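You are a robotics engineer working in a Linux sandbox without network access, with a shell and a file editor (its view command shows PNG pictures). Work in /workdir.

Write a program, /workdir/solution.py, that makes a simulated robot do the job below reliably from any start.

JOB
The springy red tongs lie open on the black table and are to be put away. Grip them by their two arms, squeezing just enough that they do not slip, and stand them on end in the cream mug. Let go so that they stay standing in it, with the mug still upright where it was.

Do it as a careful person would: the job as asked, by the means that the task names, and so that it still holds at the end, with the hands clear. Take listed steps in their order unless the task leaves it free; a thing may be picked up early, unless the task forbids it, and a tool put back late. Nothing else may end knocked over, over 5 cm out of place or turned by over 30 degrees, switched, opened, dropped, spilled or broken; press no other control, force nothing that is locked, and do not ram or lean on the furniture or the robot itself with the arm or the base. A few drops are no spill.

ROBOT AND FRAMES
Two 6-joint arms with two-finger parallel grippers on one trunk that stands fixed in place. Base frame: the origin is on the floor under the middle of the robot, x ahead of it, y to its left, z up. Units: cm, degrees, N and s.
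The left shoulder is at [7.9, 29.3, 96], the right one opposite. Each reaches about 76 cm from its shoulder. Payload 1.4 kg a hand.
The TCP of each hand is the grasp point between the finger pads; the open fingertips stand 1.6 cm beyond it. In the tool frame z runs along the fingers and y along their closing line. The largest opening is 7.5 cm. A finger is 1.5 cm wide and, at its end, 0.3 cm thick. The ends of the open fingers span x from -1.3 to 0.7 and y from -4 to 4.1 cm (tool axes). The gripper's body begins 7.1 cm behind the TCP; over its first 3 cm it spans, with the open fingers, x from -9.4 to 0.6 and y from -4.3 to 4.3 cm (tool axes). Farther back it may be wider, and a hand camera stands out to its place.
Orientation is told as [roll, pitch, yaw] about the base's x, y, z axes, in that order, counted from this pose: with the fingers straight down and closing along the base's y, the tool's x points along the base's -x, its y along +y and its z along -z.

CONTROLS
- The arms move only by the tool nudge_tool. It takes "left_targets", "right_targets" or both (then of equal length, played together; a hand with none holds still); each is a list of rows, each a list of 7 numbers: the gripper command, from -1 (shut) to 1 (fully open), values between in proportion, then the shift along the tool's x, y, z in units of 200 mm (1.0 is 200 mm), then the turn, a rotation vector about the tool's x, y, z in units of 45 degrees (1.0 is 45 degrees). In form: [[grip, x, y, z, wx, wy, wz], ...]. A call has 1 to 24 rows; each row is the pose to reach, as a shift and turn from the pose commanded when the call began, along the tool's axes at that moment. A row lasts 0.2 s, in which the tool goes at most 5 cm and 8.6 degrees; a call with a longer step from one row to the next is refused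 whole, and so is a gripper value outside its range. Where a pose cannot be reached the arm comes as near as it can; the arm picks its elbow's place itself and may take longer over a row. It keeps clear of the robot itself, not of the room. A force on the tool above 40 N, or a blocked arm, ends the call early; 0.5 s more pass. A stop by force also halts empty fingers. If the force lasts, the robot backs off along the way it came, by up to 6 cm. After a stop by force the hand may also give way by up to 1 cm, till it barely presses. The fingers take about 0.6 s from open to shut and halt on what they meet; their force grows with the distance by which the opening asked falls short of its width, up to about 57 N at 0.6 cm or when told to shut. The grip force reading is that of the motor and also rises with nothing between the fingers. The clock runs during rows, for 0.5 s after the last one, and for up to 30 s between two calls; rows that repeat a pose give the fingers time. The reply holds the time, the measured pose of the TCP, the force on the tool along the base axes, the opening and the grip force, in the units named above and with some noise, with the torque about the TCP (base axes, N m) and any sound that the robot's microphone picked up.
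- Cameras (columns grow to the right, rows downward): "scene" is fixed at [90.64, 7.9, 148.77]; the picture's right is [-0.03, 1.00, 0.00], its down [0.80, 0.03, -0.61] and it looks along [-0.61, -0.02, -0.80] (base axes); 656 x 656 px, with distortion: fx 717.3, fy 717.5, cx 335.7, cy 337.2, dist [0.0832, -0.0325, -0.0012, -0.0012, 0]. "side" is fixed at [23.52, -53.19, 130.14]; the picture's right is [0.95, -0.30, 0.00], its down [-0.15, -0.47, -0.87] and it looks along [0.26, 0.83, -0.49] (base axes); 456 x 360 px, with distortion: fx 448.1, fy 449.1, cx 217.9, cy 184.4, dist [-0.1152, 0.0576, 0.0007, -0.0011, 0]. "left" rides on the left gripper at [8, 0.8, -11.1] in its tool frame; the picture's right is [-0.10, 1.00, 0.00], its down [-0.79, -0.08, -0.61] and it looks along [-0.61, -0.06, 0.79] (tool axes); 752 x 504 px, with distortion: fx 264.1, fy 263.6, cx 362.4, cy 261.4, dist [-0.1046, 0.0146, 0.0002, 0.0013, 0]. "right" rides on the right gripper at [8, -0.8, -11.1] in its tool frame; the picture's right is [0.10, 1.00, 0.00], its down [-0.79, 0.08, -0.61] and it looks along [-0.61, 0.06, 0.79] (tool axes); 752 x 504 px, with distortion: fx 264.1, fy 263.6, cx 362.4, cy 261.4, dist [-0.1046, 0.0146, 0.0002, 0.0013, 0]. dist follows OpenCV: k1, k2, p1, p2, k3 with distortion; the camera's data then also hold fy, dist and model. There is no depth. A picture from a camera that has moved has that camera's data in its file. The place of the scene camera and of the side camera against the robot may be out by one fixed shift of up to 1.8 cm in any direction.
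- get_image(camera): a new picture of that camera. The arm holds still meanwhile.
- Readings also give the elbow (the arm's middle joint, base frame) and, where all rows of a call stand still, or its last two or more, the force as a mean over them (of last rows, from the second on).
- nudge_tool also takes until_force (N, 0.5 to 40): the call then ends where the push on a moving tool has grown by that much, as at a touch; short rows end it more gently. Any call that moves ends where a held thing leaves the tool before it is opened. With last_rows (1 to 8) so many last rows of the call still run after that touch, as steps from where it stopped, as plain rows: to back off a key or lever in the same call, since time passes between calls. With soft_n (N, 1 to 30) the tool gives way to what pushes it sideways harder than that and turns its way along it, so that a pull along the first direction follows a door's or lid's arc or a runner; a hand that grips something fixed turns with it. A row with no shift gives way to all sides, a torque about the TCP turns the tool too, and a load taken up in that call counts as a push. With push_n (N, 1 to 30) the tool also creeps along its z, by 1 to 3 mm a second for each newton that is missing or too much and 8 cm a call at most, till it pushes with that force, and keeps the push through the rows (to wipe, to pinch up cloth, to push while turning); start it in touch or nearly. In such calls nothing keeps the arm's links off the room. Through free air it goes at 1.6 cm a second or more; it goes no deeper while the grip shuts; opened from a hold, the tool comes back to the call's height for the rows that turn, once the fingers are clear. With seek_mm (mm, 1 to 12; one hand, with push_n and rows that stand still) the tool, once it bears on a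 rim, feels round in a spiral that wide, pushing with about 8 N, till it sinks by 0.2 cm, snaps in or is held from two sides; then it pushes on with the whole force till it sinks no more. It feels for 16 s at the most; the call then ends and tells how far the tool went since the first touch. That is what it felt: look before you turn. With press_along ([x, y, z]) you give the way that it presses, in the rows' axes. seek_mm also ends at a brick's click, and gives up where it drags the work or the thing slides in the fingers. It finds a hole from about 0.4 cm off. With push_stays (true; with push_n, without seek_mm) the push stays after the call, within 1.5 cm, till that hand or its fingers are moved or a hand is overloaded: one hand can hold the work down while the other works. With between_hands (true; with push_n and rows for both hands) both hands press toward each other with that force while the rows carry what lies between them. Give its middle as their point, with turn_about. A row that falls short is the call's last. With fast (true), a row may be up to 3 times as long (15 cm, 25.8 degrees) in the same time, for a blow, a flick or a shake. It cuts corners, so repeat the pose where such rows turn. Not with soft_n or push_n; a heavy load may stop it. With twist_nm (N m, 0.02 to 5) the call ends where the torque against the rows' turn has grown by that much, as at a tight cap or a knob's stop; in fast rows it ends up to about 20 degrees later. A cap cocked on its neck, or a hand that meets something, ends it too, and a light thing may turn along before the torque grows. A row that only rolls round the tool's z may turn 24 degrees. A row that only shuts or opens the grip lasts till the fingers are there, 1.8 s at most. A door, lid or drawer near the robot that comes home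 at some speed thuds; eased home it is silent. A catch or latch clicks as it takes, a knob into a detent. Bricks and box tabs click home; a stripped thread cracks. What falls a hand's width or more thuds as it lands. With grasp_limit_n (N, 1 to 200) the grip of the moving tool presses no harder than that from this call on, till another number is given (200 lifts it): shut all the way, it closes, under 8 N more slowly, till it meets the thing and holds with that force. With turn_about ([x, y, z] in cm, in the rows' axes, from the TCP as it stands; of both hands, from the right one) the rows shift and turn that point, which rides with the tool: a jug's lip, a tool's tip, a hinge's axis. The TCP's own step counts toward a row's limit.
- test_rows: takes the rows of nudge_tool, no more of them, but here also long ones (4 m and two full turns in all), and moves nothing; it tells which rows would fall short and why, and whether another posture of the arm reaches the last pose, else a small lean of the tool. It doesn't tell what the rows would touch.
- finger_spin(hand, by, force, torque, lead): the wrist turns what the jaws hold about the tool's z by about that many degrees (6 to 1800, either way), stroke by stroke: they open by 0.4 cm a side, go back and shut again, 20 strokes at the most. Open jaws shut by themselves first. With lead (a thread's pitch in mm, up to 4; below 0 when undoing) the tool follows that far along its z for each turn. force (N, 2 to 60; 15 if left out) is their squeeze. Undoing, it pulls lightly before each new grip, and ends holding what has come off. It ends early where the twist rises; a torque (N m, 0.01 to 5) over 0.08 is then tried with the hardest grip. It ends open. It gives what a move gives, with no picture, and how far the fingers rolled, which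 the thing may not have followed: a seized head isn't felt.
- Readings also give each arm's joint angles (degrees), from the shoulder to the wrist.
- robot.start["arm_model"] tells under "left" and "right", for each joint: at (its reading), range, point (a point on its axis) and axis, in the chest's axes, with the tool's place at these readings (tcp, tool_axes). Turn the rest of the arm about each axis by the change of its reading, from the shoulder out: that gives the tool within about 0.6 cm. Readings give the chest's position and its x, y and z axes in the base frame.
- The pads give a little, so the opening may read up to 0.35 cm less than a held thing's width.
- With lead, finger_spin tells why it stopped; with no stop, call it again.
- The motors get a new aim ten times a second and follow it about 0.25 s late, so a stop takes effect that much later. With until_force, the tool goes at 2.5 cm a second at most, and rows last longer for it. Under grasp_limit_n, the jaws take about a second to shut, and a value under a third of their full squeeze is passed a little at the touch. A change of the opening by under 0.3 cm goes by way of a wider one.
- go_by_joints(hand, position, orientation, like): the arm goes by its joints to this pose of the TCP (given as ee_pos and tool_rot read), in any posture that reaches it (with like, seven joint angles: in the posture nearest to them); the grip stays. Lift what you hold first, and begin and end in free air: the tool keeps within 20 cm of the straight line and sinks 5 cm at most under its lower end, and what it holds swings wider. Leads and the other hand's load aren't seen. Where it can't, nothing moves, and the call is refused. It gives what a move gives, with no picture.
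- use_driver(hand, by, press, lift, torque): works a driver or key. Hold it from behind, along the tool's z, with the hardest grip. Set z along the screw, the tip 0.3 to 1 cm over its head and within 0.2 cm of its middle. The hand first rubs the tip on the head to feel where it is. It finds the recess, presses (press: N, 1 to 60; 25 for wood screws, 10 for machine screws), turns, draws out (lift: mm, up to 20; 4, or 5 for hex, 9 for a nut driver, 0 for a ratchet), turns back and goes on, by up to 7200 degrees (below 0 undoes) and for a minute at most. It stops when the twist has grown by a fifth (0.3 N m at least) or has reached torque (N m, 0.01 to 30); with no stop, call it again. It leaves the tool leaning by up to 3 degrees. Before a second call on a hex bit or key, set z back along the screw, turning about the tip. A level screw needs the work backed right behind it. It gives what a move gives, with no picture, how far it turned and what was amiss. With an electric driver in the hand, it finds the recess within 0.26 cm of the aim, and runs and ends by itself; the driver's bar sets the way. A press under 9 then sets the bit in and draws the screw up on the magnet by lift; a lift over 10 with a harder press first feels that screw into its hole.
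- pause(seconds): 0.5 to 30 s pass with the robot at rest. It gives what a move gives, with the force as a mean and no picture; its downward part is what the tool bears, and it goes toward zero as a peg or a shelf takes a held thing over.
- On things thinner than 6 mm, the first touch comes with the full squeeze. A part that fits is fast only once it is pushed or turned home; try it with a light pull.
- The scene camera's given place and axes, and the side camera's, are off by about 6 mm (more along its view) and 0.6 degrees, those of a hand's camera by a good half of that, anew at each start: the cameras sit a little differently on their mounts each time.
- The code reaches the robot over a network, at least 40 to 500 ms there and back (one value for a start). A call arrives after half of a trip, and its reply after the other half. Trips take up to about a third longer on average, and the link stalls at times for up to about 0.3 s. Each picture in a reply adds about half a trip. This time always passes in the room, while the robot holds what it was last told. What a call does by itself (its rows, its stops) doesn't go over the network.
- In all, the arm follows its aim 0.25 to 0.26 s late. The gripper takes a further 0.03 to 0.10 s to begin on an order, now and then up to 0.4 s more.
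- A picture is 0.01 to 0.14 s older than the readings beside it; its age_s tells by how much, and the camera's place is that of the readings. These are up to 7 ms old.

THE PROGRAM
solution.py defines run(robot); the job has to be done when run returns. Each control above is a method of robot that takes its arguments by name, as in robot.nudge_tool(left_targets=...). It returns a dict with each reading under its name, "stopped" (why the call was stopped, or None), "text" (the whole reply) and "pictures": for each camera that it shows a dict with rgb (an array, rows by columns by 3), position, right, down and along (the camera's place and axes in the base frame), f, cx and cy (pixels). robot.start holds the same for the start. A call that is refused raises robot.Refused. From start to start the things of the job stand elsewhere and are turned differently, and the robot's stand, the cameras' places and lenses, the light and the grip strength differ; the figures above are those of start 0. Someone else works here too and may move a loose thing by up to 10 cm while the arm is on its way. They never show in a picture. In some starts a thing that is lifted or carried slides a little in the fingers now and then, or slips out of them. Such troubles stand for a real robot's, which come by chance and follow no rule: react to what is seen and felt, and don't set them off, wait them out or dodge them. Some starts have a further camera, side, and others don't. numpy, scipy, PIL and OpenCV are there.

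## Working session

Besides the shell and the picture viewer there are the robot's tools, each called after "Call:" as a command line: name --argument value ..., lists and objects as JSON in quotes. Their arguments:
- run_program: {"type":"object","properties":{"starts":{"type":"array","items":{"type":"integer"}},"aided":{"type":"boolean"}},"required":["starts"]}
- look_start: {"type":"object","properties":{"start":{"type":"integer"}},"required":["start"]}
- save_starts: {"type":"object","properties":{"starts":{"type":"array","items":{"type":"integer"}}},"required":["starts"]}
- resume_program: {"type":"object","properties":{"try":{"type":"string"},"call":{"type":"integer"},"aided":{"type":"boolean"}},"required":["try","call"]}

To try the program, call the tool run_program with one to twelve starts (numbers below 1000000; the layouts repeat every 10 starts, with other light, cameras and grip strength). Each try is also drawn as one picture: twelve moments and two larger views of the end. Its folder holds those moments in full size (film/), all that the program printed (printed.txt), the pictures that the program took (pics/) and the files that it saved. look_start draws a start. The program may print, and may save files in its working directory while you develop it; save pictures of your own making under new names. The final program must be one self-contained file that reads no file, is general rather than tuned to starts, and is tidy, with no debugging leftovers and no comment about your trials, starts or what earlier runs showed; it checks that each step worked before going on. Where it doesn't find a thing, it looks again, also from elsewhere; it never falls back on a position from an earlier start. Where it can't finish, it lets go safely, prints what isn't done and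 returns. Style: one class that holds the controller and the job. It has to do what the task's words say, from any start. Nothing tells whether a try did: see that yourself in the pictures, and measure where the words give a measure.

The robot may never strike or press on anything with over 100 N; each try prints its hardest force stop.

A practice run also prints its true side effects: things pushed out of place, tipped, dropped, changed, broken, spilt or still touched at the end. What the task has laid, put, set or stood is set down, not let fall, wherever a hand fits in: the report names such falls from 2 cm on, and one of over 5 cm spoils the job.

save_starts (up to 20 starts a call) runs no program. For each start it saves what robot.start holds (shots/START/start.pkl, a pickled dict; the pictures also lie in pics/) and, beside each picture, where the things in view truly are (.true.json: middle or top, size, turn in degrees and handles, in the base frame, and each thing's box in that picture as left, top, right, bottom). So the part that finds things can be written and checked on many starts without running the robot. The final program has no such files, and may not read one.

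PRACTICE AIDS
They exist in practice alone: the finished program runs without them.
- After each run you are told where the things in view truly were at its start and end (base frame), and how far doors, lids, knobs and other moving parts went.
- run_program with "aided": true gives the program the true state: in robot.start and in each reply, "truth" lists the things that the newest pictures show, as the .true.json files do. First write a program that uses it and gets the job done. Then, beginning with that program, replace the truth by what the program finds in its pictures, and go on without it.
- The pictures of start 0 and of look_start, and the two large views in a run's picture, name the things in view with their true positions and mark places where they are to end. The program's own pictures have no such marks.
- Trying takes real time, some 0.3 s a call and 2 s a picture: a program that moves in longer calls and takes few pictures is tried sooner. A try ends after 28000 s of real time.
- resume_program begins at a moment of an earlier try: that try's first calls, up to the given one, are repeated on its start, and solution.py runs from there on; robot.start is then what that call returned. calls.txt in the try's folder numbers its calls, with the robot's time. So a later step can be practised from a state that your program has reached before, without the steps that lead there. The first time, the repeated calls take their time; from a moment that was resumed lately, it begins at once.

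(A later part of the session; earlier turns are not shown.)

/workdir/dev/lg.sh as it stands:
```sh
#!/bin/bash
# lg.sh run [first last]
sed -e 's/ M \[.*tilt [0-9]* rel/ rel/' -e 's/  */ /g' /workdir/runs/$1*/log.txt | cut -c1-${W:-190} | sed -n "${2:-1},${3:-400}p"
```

Call:
run_program --starts '[40,41,42,43,44,45,46,47,48,49]' --aided true

```text
start 40: the program ran to its end; ended at 134 s after 91 calls; force stops 0; side effects: none; picture: runs/013_start40/film.png
truly, at the start (base frame, cm): tongs middle [45.7, 6.9, 77.5], turned 53.0 degrees; used mug top [65.8, 4.1, 76.7], turned -97.0 degrees; mug middle [65.6, 2.3, 80.7], turned -97.0 degrees; small screw lid middle [71.0, -14.0, 76.7], turned -90.0 degrees
truly, at the end (base frame, cm): tongs middle [65.9, 2.7, 87.0], turned 145.0 degrees; used mug top [65.8, 4.1, 76.7], turned -97.0 degrees
truly, parts that move: scale tare button slides from 0 (shut) to 2 (open) mm: -0 at the start, -0 to -0 on the way, -0 at the end; scale power button slides from 0 (shut) to 2 (open) mm: -0 at the start, -0 to -0 on the way, -0 at the end; syrup pump slides from 0 (shut) to 13 (open) mm: -0 at the start, -0 to -0 on the way, -0 at the end
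Done: the tongs stand in the mug. ['12:1.31/15.8N', 'DROP', 'short', 'carry_to_mug', 'lower_into_mug', 'note_loss', 'unseen', 'unseen', 'unseen', 'unseen', 'stand_in_mug', '11:1.31/11.5N', 'watch']

start 41: the program ran to its end; ended at 176 s after 110 calls; force stops 0; side effects: none; picture: runs/013_start41/film.png
truly, at the start (base frame, cm): tongs middle [58.2, 11.5, 77.5], turned 173.0 degrees; used mug top [59.5, -6.0, 76.7], turned -149.0 degrees; mug middle [58.0, -6.9, 80.7], turned -149.0 degrees; stalk end middle [63.9, 44.1, 76.1], turned -55.0 degrees; stalk end middle [64.0, 61.4, 76.1], turned 10.0 degrees; small screw lid middle [66.0, -19.0, 76.7], turned -90.0 degrees
truly, at the end (base frame, cm): tongs middle [58.5, -6.7, 86.9], turned -15.0 degrees; used mug top [59.5, -6.0, 76.7], turned -149.0 degrees; stalk end middle [63.9, 44.1, 76.1], turned -55.0 degrees; stalk end middle [65.2, 24.8, 76.1], turned 60.0 degrees; leaf crumb middle [67.2, 31.0, 76.1], turned -40.0 degrees; mug middle [57.9, -7.0, 80.7], turned -149.0 degrees; small screw lid middle [66.0, -19.0, 76.7], turned -90.0 degrees
truly, parts that move: scale tare button slides from 0 (shut) to 2 (open) mm: -0 at the start, -0 to -0 on the way, -0 at the end; scale power button slides from 0 (shut) to 2 (open) mm: -0 at the start, -0 to -0 on the way, -0 at the end; syrup pump slides from 0 (shut) to 13 (open) mm: -0 at the start, -0 to -0 on the way, -0 at the end
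Done: the tongs stand in the mug. ['10:1.31/12.6N', 'DROP', 'short', 'pick_up', 'note_loss', 'unseen', 'unseen', 'unseen', 'unseen', 'stand_in_mug', '12:1.33/10.9N', 'lay_down', '11:1.34/8.4N', 'watch', 'watch']

start 42: the program ran to its end; ended at 120 s after 67 calls; force stops 0; side effects: none; picture: runs/013_start42/film.png
truly, at the start (base frame, cm): tongs middle [57.3, -2.6, 77.5], turned -78.0 degrees; used mug top [60.6, -20.8, 76.7], turned -77.0 degrees; mug middle [61.0, -22.6, 80.7], turned -77.0 degrees
truly, at the end (base frame, cm): tongs middle [62.6, -22.2, 87.0], turned 166.0 degrees; used mug top [60.7, -20.6, 76.7], turned -79.0 degrees; mug middle [61.1, -22.4, 80.7], turned -79.0 degrees
truly, parts that move: scale tare button slides from 0 (shut) to 2 (open) mm: -0 at the start, -0 to -0 on the way, -0 at the end; scale power button slides from 0 (shut) to 2 (open) mm: -0 at the start, -0 to -0 on the way, -0 at the end; syrup pump slides from 0 (shut) to 13 (open) mm: -0 at the start, -0 to -0 on the way, -0 at the end
Done: the tongs stand in the mug. ['10:1.31/13.1N', 'watch', 'DROP', 'short', 'unseen', 'watch', 'err8.1', 'short', 'unseen', 'watch', 'err1.0', 'stop', 'short']

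start 43: the program ran to its end; ended at 136 s after 106 calls; force stops 0; side effects: none; picture: runs/013_start43/film.png
truly, at the start (base frame, cm): tongs middle [50.5, 13.2, 77.5], turned 48.0 degrees; used mug top [63.1, -7.3, 76.7], turned 160.0 degrees; mug middle [61.4, -6.7, 80.7], turned 160.0 degrees
truly, at the end (base frame, cm): tongs middle [68.0, -4.3, 79.0], turned 153.0 degrees; used mug top [63.0, -7.5, 76.7], turned 160.0 degrees
Not done: no hand could be brought over the tongs. ['11:1.29/9.7N', 'DROP', 'short', 'carry_to_mug', 'lower_into_mug', 'note_loss', 'err8.5', 'err10.9', 'unseen', 'err11.1', 'stand_in_mug', 'approach', 'approach', 'approach', 'approach', 'approach', 'approach', 'approach']

start 44: the program ran to its end; ended at 142 s after 96 calls; force stops 0; side effects: none; picture: runs/013_start44/film.png
truly, at the start (base frame, cm): tongs middle [59.7, 13.9, 77.5], turned 93.0 degrees; used mug top [63.1, -6.9, 76.7], turned -69.0 degrees; mug middle [63.7, -8.6, 80.7], turned -69.0 degrees
truly, at the end (base frame, cm): tongs middle [62.5, -7.9, 86.9], turned 149.0 degrees; used mug top [63.1, -7.0, 76.7], turned -69.0 degrees; stalk end middle [68.9, 39.1, 76.1], turned -55.0 degrees
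truly, parts that move: scale tare button slides from 0 (shut) to 2 (open) mm: -0 at the start, -0 to -0 on the way, -0 at the end; scale power button slides from 0 (shut) to 2 (open) mm: -0 at the start, -0 to -0 on the way, -0 at the end; syrup pump slides from 0 (shut) to 13 (open) mm: -0 at the start, -0 to -0 on the way, -0 at the end
Done: the tongs stand in the mug. ['straddle', 'pick_up', '11:1.32/10.4N', 'DROP', 'short', 'pick_up', 'note_loss', 'unseen', 'unseen', 'unseen', 'unseen', 'stand_in_mug', '12:1.31/10.3N', 'watch']

start 45: the program ran to its end; ended at 95 s after 80 calls; force stops 0; side effects: none; picture: runs/013_start45/film.png
truly, at the start (base frame, cm): tongs middle [60.1, 12.8, 77.5], turned -121.0 degrees; used mug top [44.4, -13.8, 76.7], turned -151.0 degrees; mug middle [42.8, -14.7, 80.7], turned -151.0 degrees; stalk end middle [70.2, 24.8, 76.1], turned 60.0 degrees; leaf crumb middle [72.2, 31.0, 76.1], turned -40.0 degrees
truly, at the end (base frame, cm): tongs middle [70.2, -1.7, 79.0], turned -156.0 degrees; used mug top [44.4, -13.8, 76.7], turned -151.0 degrees; mug middle [42.8, -14.7, 80.7], turned -151.0 degrees
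truly, parts that move: scale tare button slides from 0 (shut) to 2 (open) mm: -0 at the start, -0 to -0 on the way, -0 at the end; scale power button slides from 0 (shut) to 2 (open) mm: -0 at the start, -0 to -0 on the way, -0 at the end; syrup pump slides from 0 (shut) to 13 (open) mm: -0 at the start, -0 to -0 on the way, -0 at the end
Not done: no hand could be brought over the tongs. ['straddle', 'pick_up', '13:1.55/12.9N', 'DROP', 'short', 'carry_to_mug', 'lower_into_mug', 'note_loss', 'unseen', 'unseen', 'unseen', 'unseen', 'stand_in_mug', 'approach', 'approach', 'approach', 'approach', 'approach', 'approach']

start 46: the program ran to its end; ended at 237 s after 177 calls; force stops 0; side effects: none; picture: runs/013_start46/film.png
truly, at the start (base frame, cm): tongs middle [54.1, 16.0, 77.5], turned 144.0 degrees; used mug top [57.5, 0.3, 76.7], turned -51.0 degrees; mug middle [58.6, -1.1, 80.7], turned -51.0 degrees
truly, at the end (base frame, cm): tongs middle [56.9, -0.5, 86.9], turned 167.0 degrees; used mug top [57.4, 0.4, 76.7], turned -52.0 degrees
truly, parts that move: syrup pump slides from 0 (shut) to 13 (open) mm: -0 at the start, -0 to -0 on the way, -0 at the end; scale tare button slides from 0 (shut) to 2 (open) mm: -0 at the start, -0 to -0 on the way, -0 at the end; scale power button slides from 0 (shut) to 2 (open) mm: -0 at the start, -0 to -0 on the way, -0 at the end
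Done: the tongs stand in the mug. ['11:1.39/7.1N', 'DROP', 'short', 'pick_up', 'note_loss', 'unseen', 'unseen', 'unseen', 'unseen', 'stand_in_mug', '13:1.29/13.1N', 'watch', 'short', 'short', 'short', 'lower_into_mug', 'short', 'lay_down', '12:1.33/8.1N', 'watch']

start 47: the program ran to its end; ended at 71 s after 49 calls; force stops 0; side effects: none; picture: runs/013_start47/film.png
truly, at the start (base frame, cm): tongs middle [44.9, 11.7, 77.5], turned -158.0 degrees; mug middle [39.8, -3.7, 80.7], turned -129.0 degrees; stalk end middle [65.2, 24.8, 76.1], turned 60.0 degrees
truly, at the end (base frame, cm): tongs middle [40.0, -2.8, 86.9], turned 1.0 degrees; used mug top [40.9, -2.3, 76.7], turned -129.0 degrees; mug middle [39.8, -3.7, 80.7], turned -129.0 degrees; stalk end middle [65.2, 24.8, 76.1], turned 60.0 degrees; small screw lid middle [66.0, -19.0, 76.7], turned -90.0 degrees
truly, parts that move: scale tare button slides from 0 (shut) to 2 (open) mm: -0 at the start, -0 to -0 on the way, -0 at the end; scale power button slides from 0 (shut) to 2 (open) mm: -0 at the start, -0 to -0 on the way, -0 at the end
Done: the tongs stand in the mug. ['11:1.3/10.5N', 'watch']

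start 48: the program ran to its end; ended at 146 s after 77 calls; force stops 0; side effects: none; picture: runs/013_start48/film.png
truly, at the start (base frame, cm): tongs middle [45.4, 11.1, 77.5], turned -147.0 degrees; used mug top [47.4, -10.9, 76.7], turned -136.0 degrees; mug middle [46.1, -12.2, 80.7], turned -136.0 degrees
truly, at the end (base frame, cm): tongs middle [46.6, -11.6, 86.9], turned 67.0 degrees; used mug top [47.4, -10.9, 76.7], turned -136.0 degrees; mug middle [46.1, -12.2, 80.7], turned -136.0 degrees
truly, parts that move: scale tare button slides from 0 (shut) to 2 (open) mm: -0 at the start, -0 to -0 on the way, -0 at the end; scale power button slides from 0 (shut) to 2 (open) mm: -0 at the start, -0 to -0 on the way, -0 at the end
Done: the tongs stand in the mug. ['11:1.3/10.8N', 'DROP', 'short', 'pick_up', 'note_loss', 'unseen', 'unseen', 'unseen', 'unseen', 'stand_in_mug', '11:1.27/8.4N', 'watch']

start 49: the program ran to its end; ended at 160 s after 113 calls; force stops 0; side effects: none; picture: runs/013_start49/film.png
truly, at the start (base frame, cm): tongs middle [53.1, 19.8, 77.5], turned 158.0 degrees; mug middle [52.2, 5.0, 80.7], turned 70.0 degrees; stalk end middle [65.2, 29.8, 76.1], turned 60.0 degrees; leaf crumb middle [66.5, 22.0, 76.1], turned 30.0 degrees
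truly, at the end (base frame, cm): tongs middle [51.1, 2.3, 86.9], turned 29.0 degrees; used mug top [51.6, 3.3, 76.7], turned 70.0 degrees; mug middle [52.2, 5.0, 80.7], turned 70.0 degrees; stalk end middle [65.2, 29.8, 76.1], turned 60.0 degrees; leaf crumb middle [65.2, 44.0, 76.1], turned 70.0 degrees; stalk end middle [63.9, 49.2, 76.1], turned -55.0 degrees; leaf crumb middle [67.2, 36.0, 76.1], turned -40.0 degrees; leaf crumb middle [66.5, 22.0, 76.1], turned 30.0 degrees
truly, parts that move: scale tare button slides from 0 (shut) to 2 (open) mm: -0 at the start, -0 to -0 on the way, -0 at the end; syrup pump slides from 0 (shut) to 13 (open) mm: -0 at the start, -0 to -0 on the way, -0 at the end; scale power button slides from 0 (shut) to 2 (open) mm: -0 at the start, -0 to -0 on the way, -0 at the end
Done: the tongs stand in the mug. ['12:1.33/8.4N', 'DROP', 'short', 'stop', 'short', 'lay_down', 'note_loss', 'unseen', 'unseen', 'unseen', 'unseen', 'stand_in_mug', '11:1.39/7.2N', 'lay_down', '11:1.39/7.0N', 'watch']
```

```bash
cd /workdir/dev && for s in 42 43 45; do echo == $s; W=190 ./lg.sh 013_start$s | sed -n '/DROP/,$p' | grep -v "shut " | head -32; done
```

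```text
== 42
 DROP 41 [59.97, -20.82, 96.64] [70.3, -82.0, -86.6] 1.88
 SHORT #41 8 [0. 0. 0.] [0. 0. 0.] [ 19.1 27.9 118.6 -53.2 125.2 9.5] dropped
 reach #41 x2 z 91.2 miss [ 0.08 -0.16 5.44] lead [0. 0. 0.] F [-0.9, 0.4, 1.2] op 1.88
 over #44: none 2 | T h[60.4, -20.7, 89.2] yaw -2.0 tilt 91 z[76.7, 97.2] rel [-0.18 -0. ]
watch #45 t76 -> None op [7.49, 1.88] gf [0.0, 12.5]
 over #46: sh [0.17 0.19 0.23] two 1 ht 8.71 aside 0.16 tilt 3.0 ERR [8.12 0.46 0.23] | T h[60.4, -20.7, 89.2] yaw -2.0 tilt 91 z[76.7, 97.2] rel [-0.18 -0. ]
 SHORT #47 7 [0. 0. 0.] [0. 0. 0.] [ 19. 38.3 116.8 -74.1 126.5 7.4] None
 reach #47 x1 z 88.8 miss [ 1.38 -0.29 7.29] lead [0. 0. 0.] F [-2.8, -2.6, 10.0] op 2.07
 over #50: none 3 | T h[61.7, -20.9, 89.3] yaw 164.0 tilt 85 z[76.7, 97.3] rel [ 1.08 -0.21]
watch #51 t89 -> None op [7.49, 2.09] gf [0.0, 11.2]
 over #52: sh [0.42 0.21 0.21 0.25] two 1 ht 1.75 aside 0.93 tilt 6.4 ERR [ 0.95 -0.35 -0.19] | T h[61.7, -20.9, 89.3] yaw 163.0 tilt 85 z[76.7, 97.3] rel [ 1.08 -0.21]
 STOP #55 stopped in row 1 (right hand): the arm was blocked; the commanded pose is now the measured one [7.49, 2.0]
 SHORT #55 1 [0. 0. 0.] [0. 0. 0.] [ 17.4 37.6 115.7 -71.3 123.2 6.2] stopped in row 1 (right hand): the arm was blocked; the commanded pose is now the measured one
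 reach #55 x3 z 95.1 miss [ 0.23 -0.44 1.29] lead [0. 0. 0.] F [-0.9, -1.3, 1.1] op 2.0
 over #58: sh [0.53 0.28] two 0 ht 0.52 aside 0.60 tilt 8.8 ERR [-0.35 -0.49 -0.07] | T h[62.2, -21.2, 89.3] yaw 157.0 tilt 82 z[76.7, 97.4] rel [ 1.45 -0.62]
lower_into_mug #58 t98 -> ok op [7.49, 2.0] gf [0.0, 6.5]
 reach #61 x1 z 97.7 miss [ 0.23 0.14 -0.86] lead [-0.25 -0.31 1.07] F [2.8, 1.0, -1.6] op 7.49
 over #67: sh [0.56 0.58] two 1 ht 0.78 aside 0.35 tilt 12.8 ERR [-0.16 0.15 -0.11] | T h[63.3, -21.3, 89.2] yaw 166.0 tilt 77 z[76.7, 97.3] rel [ 2.55 -0.72]
stand_in_mug #67 t116 -> True op [7.49, 7.49] gf [0.0, 0.0]
Done: the tongs stand in the mug.
mounts [array([ 0.2, -0.1, -0.1]), array([-0.1, 0.1, 0.1])]
== 43
 DROP 30 [58.49, -1.17, 99.34] [41.7, -38.5, -84.8] 0.0
 SHORT #30 32 [0. 0. 0.] [0. 0. 0.] [ 34.2 38.5 66.4 20.9 93.6 -37.3] dropped
carry_to_mug #30 t44 -> None op [0.0, 7.5] gf [8.4, 0.0]
lower_into_mug #30 t44 -> None op [0.0, 7.5] gf [8.4, 0.0]
 reach #32 x1 z 104.0 miss [ 0.52 -0.06 -0.32] lead [-0.54 0.04 0.31] F [5.3, -3.5, 1.5] op 5.41
note_loss #32 t49 -> None op [5.41, 7.5] gf [0.0, 0.1]
 over #37: sh [0.01 0.14 0.41] two 0 ht -0.58 aside 6.07 tilt 43.7 ERR [ 4.46 -5.65 4.58] | T h[70.0, -5.3, 77.6] yaw 153.0 tilt 90 z[76.0, 82.0] rel [6.86 2.03]
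 over #37: sh [0.06 0.17 0.41] two 0 ht -1.29 aside 3.22 tilt 30.0 ERR [9.91 4.34 1.47] | T h[70.0, -5.3, 77.6] yaw 153.0 tilt 90 z[76.0, 82.0] rel [6.86 2.03]
 over #37: none 3 | T h[70.0, -5.3, 77.6] yaw 153.0 tilt 90 z[76.0, 82.0] rel [6.86 2.03]
 over #37: sh [0.03 0.17 0.52] two 0 ht -1.14 aside 4.87 tilt 30.5 ERR [ 7.6 7.51 -2.95] | T h[70.0, -5.3, 77.6] yaw 153.0 tilt 90 z[76.0, 82.0] rel [6.86 2.03]
stand_in_mug #37 t53 -> False op [5.41, 7.5] gf [0.0, 0.1]
survey #52 t77 -> True op [7.49, 7.5] gf [0.1, 0.0]
 plan None
 plan None
approach #52 t77 -> None op [7.49, 7.5] gf [0.1, 0.0]
survey #56 t77 -> True op [7.49, 7.5] gf [0.1, 0.0]
 plan None
 plan None
approach #56 t77 -> None op [7.49, 7.5] gf [0.1, 0.0]
survey #72 t98 -> True op [7.49, 7.5] gf [0.0, 0.0]
 plan None
 plan None
approach #72 t98 -> None op [7.49, 7.5] gf [0.0, 0.0]
survey #76 t98 -> True op [7.49, 7.5] gf [0.0, 0.0]
 plan None
 plan None
approach #76 t98 -> None op [7.49, 7.5] gf [0.0, 0.0]
survey #80 t98 -> True op [7.49, 7.5] gf [0.0, 0.0]
 plan None
 plan None
approach #80 t98 -> None op [7.49, 7.5] gf [0.0, 0.0]
survey #90 t114 -> True op [7.49, 7.5] gf [0.1, 0.1]
== 45
 DROP 49 [57.42, -0.57, 98.38] [-51.1, -39.3, 17.7] 0.0
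 SHORT #49 33 [0. 0. 0.] [0. 0. 0.] [23.4 35.3 78.7 7. 71. 32.5] dropped
carry_to_mug #49 t57 -> None op [0.0, 7.52] gf [12.6, 0.1]
lower_into_mug #49 t57 -> None op [0.0, 7.52] gf [12.6, 0.1]
 reach #51 x1 z 102.2 miss [ 0.31 -0.32 0.65] lead [-0.28 0.27 -0.57] F [4.9, -2.5, -0.7] op 5.39
note_loss #51 t62 -> None op [5.39, 7.52] gf [0.2, 0.1]
 over #56: none 4 | T h[72.2, -0.8, 77.6] yaw -156.0 tilt 90 z[76.0, 82.0] rel [27.78 13. ]
 over #56: none 4 | T h[72.2, -0.8, 77.6] yaw -156.0 tilt 90 z[76.0, 82.0] rel [27.78 13. ]
 over #56: none 4 | T h[72.2, -0.8, 77.6] yaw -156.0 tilt 90 z[76.0, 82.0] rel [27.78 13. ]
 over #56: none 4 | T h[72.2, -0.8, 77.6] yaw -156.0 tilt 90 z[76.0, 82.0] rel [27.78 13. ]
stand_in_mug #56 t65 -> False op [5.39, 7.52] gf [0.1, 0.0]
survey #60 t65 -> True op [5.39, 7.52] gf [0.1, 0.0]
 plan None
 plan None
approach #60 t65 -> None op [5.39, 7.52] gf [0.1, 0.0]
survey #64 t65 -> True op [5.39, 7.52] gf [0.1, 0.0]
 plan None
 plan None
approach #64 t65 -> None op [5.39, 7.52] gf [0.1, 0.0]
survey #68 t65 -> True op [5.39, 7.52] gf [0.1, 0.0]
 plan None
 plan None
approach #68 t65 -> None op [5.39, 7.52] gf [0.1, 0.0]
survey #72 t65 -> True op [5.39, 7.52] gf [0.1, 0.0]
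 plan None
 plan None
approach #72 t65 -> None op [5.39, 7.52] gf [0.1, 0.0]
survey #76 t65 -> True op [5.39, 7.52] gf [0.1, 0.0]
 plan None
 plan None
approach #76 t65 -> None op [5.39, 7.52] gf [0.1, 0.0]
survey #80 t65 -> True op [5.39, 7.52] gf [0.1, 0.0]
```

```bash
cd /workdir/dev && W=200 ./lg.sh 013_start46 | sed -n '/DROP/,$p' | grep -v "      shut " | head -70
```

```text
 DROP 25 [53.6, 17.06, 80.93] [-1.2, -19.1, -34.0] 0.0
 SHORT #25 10 [0. 0. 0.] [0. 0. 0.] [ 14.3 49.5 72.8 40. 82.5 -18.7] dropped
 reach #25 x2 z 88.3 miss [ 1.33 -1.58 -7.37] lead [0. 0. 0.] F [2.9, -1.1, -1.3] op 0.0
pick_up #25 t35 -> False op [0.0, 7.52] gf [13.2, 0.1]
 reach #27 x1 z 88.5 miss [ 0.06 -0.08 -0.19] lead [-0.06 0.05 0.13] F [3.5, -1.5, -1.0] op 5.41
note_loss #27 t40 -> None op [5.41, 7.52] gf [0.1, 0.0]
 over #32: none 4 | T h[54.9, 16.2, 77.5] yaw 140.0 tilt 0 z[76.0, 79.0] rel [-2.54 15.86]
 over #32: none 4 | T h[54.9, 16.2, 77.5] yaw 140.0 tilt 0 z[76.0, 79.0] rel [-2.54 15.86]
 over #32: none 4 | T h[54.9, 16.2, 77.5] yaw 140.0 tilt 0 z[76.0, 79.0] rel [-2.54 15.86]
 over #32: none 4 | T h[54.9, 16.2, 77.5] yaw 140.0 tilt 0 z[76.0, 79.0] rel [-2.54 15.86]
stand_in_mug #32 t42 -> False op [5.41, 7.52] gf [0.1, 0.1]
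survey #36 t42 -> True op [5.41, 7.52] gf [0.1, 0.1]
 plan ('left', [1, 0, -15], True, 4.3)
 lying #42: h [55.77 16.63 77.5 ] yaw 141.3 sh 0.94 142 err [-0.01 -0. -0.55 1.05 -1.77 -0.17] | T h[54.9, 16.2, 77.5] yaw 140.0 tilt 0 z[76.0, 79.0] rel [-2.54 15.86]
 plan ('left', [1, 0, -20], True, 5.5)
 lying #48: h [55.65 16.45 77.5 ] yaw 141.3 sh 0.95 145 err [ 0. 0. -0.55 0.88 -1.18 -0. ] | T h[54.9, 16.2, 77.5] yaw 140.0 tilt 0 z[76.0, 79.0] rel [-2.54 15.86]
approach #48 t68 -> ok op [5.41, 7.52] gf [0.1, 0.1]
 reach #51 x3 z 82.4 miss [-0.12 0.13 -0.59] lead [-0.27 0.02 -0.63] F [8.3, -4.1, -1.6] op 5.41
 lying #52: h [55.33 16.28 77.5 ] yaw 141.6 sh 0.96 145 err [ 0. 0. -0.28 0.02 -0.63 -0.03] | T h[54.9, 16.2, 77.5] yaw 140.0 tilt 0 z[76.0, 79.0] rel [-2.54 15.86]
 reach #55 x3 z 79.1 miss [-0.15 0.13 -0.4 ] lead [-0.11 -0.01 -0.62] F [-7.0, 2.7, 0.5] op 5.41
 lying #56: h [55.19 16.13 77.5 ] yaw 141.4 sh 0.90 133 err [ 0. 0. -0.21 -0.17 -0.23 0.02] | T h[54.9, 16.2, 77.5] yaw 140.0 tilt 0 z[76.0, 79.0] rel [-2.54 15.86]
straddle #56 t77 -> True op [5.41, 7.52] gf [0.1, 0.1]
 shut 11.0 81.4 2.02 6.8 [-2.5, 0.2, 1.3] [53.62 17.03 78.94]
 shut 11.0 82.6 2.02 6.8 [-2.1, 0.5, 1.1] [53.63 17.04 78.95]
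 shut 12.0 83.9 1.87 8.0 [-1.3, 1.5, 0.6] [53.62 17.04 78.95]
 shut 12.0 85.1 1.87 7.2 [-1.3, 0.5, 0.5] [53.62 17.04 78.96]
 shut 13.0 86.9 1.3 14.1 [-15.1, 6.0, 0.0] [53.58 17. 78.87]
 shut 13.0 88.2 1.29 13.1 [-7.5, 3.6, 0.4] [53.59 16.98 78.89]
shut #62 t88 -> None op [1.29, 7.52] gf [13.1, 0.1]
 reach #63 x1 z 88.4 miss [-0.06 0.19 -1.13] lead [-0.09 -0.09 0.32] F [9.0, -5.5, -0.7] op 1.29
pick_up #63 t91 -> True op [1.29, 7.52] gf [13.1, 0.1]
watch #68 t100 -> None op [1.29, 7.52] gf [13.2, 0.1]
carry_to_mug #68 t100 -> ok op [1.29, 7.52] gf [13.2, 0.1]
 over #71: sh [0.51 0.54 0.44] two 1 ht 15.08 aside 2.29 tilt 6.2 ERR [-0.13 0.01 -0.23] | T h[59.9, 1.6, 103.8] yaw 101.0 tilt 86 z[90.8, 111.8] rel [2.46 1.26]
 reach #74 x3 z 99.9 miss [ 0.01 -0.1 -0.31] lead [ 0. -0.45 1.07] F [0.2, 0.8, -2.3] op 1.29
 over #77: sh [0.52 0.56 0.49] two 1 ht 12.23 aside 0.37 tilt 4.5 ERR [-0.04 -0.05 -0.26] | T h[58.4, 1.1, 100.8] yaw 119.0 tilt 85 z[88.0, 108.9] rel [0.96 0.76]
 reach #80 x3 z 90.4 miss [-0. -0.02 0.02] lead [ 0.14 -0.07 -0.33] F [-1.4, 0.5, 0.5] op 1.29
 over #83: sh [0.43 0.39 0.31] two 0 ht 3.21 aside 0.32 tilt 4.2 ERR [ 0.06 0.18 -0.21] | T h[58.3, 0.8, 91.7] yaw 111.0 tilt 86 z[78.9, 99.8] rel [0.86 0.46]
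 reach #84 x1 z 88.0 miss [-0.06 0.04 0.13] lead [ 0.2 -0.1 -0.46] F [-3.7, 1.8, 4.0] op 1.3
 over #87: sh [0.42 0.39 0.29] two 0 ht 1.20 aside 0.56 tilt 5.3 ERR [ 0.23 0.01 -0.32] | T h[58.4, 1.0, 89.5] yaw 118.0 tilt 85 z[76.7, 97.6] rel [0.96 0.66]
 reach #90 x3 z 87.7 miss [ 0.18 -0.06 0.42] lead [-0.29 -0.04 -1.68] F [-0.3, -0.2, 1.4] op 1.3
 over #93: sh [0.42 0.4 0.26] two 0 ht 1.55 aside 0.52 tilt 6.0 ERR [ 0.54 -0.07 -0.43] | T h[58.7, 1.0, 89.5] yaw 126.0 tilt 84 z[76.7, 97.6] rel [1.26 0.66]
 SHORT #96 1 [-0.78 0.3 -3.6 ] [ 2.62 4.62 -0.46] [ 36.7 47.8 106.9 -60.3 117. 7.1] None
 reach #96 x3 z 87.4 miss [ 0.28 -0.1 0.61] lead [-0.78 0.3 -3.6 ] F [-5.0, 3.8, 4.1] op 1.3
 over #99: sh [0.42 0.39 0.32] two 0 ht 1.57 aside 0.47 tilt 9.6 ERR [ 0.42 -0.1 -0.41] | T h[59.5, 1.0, 89.5] yaw 140.0 tilt 80 z[76.7, 97.6] rel [2.06 0.66]
 SHORT #100 1 [-1.04 0.5 -4.27] [ 3.4 5.02 -0.3 ] [ 36.9 49.4 107. -64.4 117.3 6.2] None
 SHORT #101 1 [0. 0. 0.] [0. 0. 0.] [ 36.9 49.8 107.3 -65.9 117.2 6.1] None
 reach #101 x2 z 87.3 miss [ 0.23 -0.17 0.65] lead [0. 0. 0.] F [0.2, 1.1, 4.6] op 1.3
 over #104: sh [0.41 0.38 0.32] two 0 ht 1.60 aside 0.50 tilt 9.9 ERR [ 0.42 -0.14 -0.46] | T h[59.6, 1.1, 89.5] yaw 143.0 tilt 80 z[76.7, 97.6] rel [2.16 0.76]
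lower_into_mug #104 t134 -> None op [1.3, 7.52] gf [13.8, 0.1]
 SHORT #105 10 [0. 0. 0.] [0. 0. 0.] [ 36.9 37.4 104.3 -40.2 116.8 6.1] None
 reach #105 x1 z 99.5 miss [-0.44 0.21 -6.81] lead [0. 0. 0.] F [0.0, 1.0, -5.0] op 1.29
 reach #114 x3 z 82.3 miss [-0.29 0.13 -0.64] lead [-0.74 0.76 -0.55] F [7.9, -2.2, -1.8] op 1.29
 reach #116 x2 z 79.4 miss [ 0.03 0.1 -0.12] lead [-1.23 0.89 -1.6 ] F [-1.8, 0.0, -0.5] op 1.29
 reach #118 x1 z 88.9 miss [-0.71 0.57 -0.82] lead [-0.46 0.33 -0.58] F [1.0, 0.8, -2.6] op 5.42
lay_down #118 t161 -> None op [5.42, 7.52] gf [0.0, 0.0]
survey #122 t161 -> True op [5.42, 7.52] gf [0.0, 0.0]
 plan ('left', [1, 15, 0], True, 1.2)
 lying #129: h [47.5 21.1 77.5] yaw -98.3 sh 0.96 142 err [ 0.01 -0. -0.06 0.41 0.87 -0.1 ] | T h[47.8, 20.6, 77.5] yaw -99.0 tilt 0 z[76.0, 79.0] rel [-9.56 20.14]
approach #129 t169 -> ok op [7.0, 7.52] gf [0.0, 0.0]
 reach #132 x3 z 81.4 miss [-0.01 0.06 -0.27] lead [-1.3 0.88 -1.43] F [1.4, -0.1, -0.5] op 7.0
 lying #133: h [47.64 20.6 77.5 ] yaw -98.4 sh 0.97 143 err [-0. 0.01 0.16 -0.82 1.16 0.01] | T h[47.8, 20.6, 77.5] yaw -99.0 tilt 0 z[76.0, 79.0] rel [-9.56 20.14]
 reach #135 x2 z 78.1 miss [-0.01 -0.01 -0.18] lead [-1.58 0.85 -1.87] F [-1.1, 1.3, 2.8] op 7.0
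 lying #136: h [47.76 20.55 77.5 ] yaw -98.5 sh 0.87 130 err [-0. 0. 0.32 -0.99 0.15 0. ] | T h[47.8, 20.6, 77.5] yaw -99.0 tilt 0 z[76.0, 79.0] rel [-9.56 20.14]
straddle #136 t177 -> True op [7.0, 7.52] gf [0.2, 0.2]
 shut 11.0 183.0 1.47 7.4 [-0.2, 0.5, 2.1] [47.22 19.11 77.76]
 shut 11.0 184.2 1.47 7.2 [0.1, 0.7, 1.1] [47.22 19.11 77.76]
 shut 12.0 185.4 1.33 8.1 [-1.4, -0.5, 1.3] [47.21 19.08 77.76]
 shut 12.0 186.7 1.33 8.1 [-1.0, 0.9, 1.2] [47.21 19.08 77.76]
shut #140 t187 -> None op [1.33, 7.52] gf [8.1, 0.0]
```

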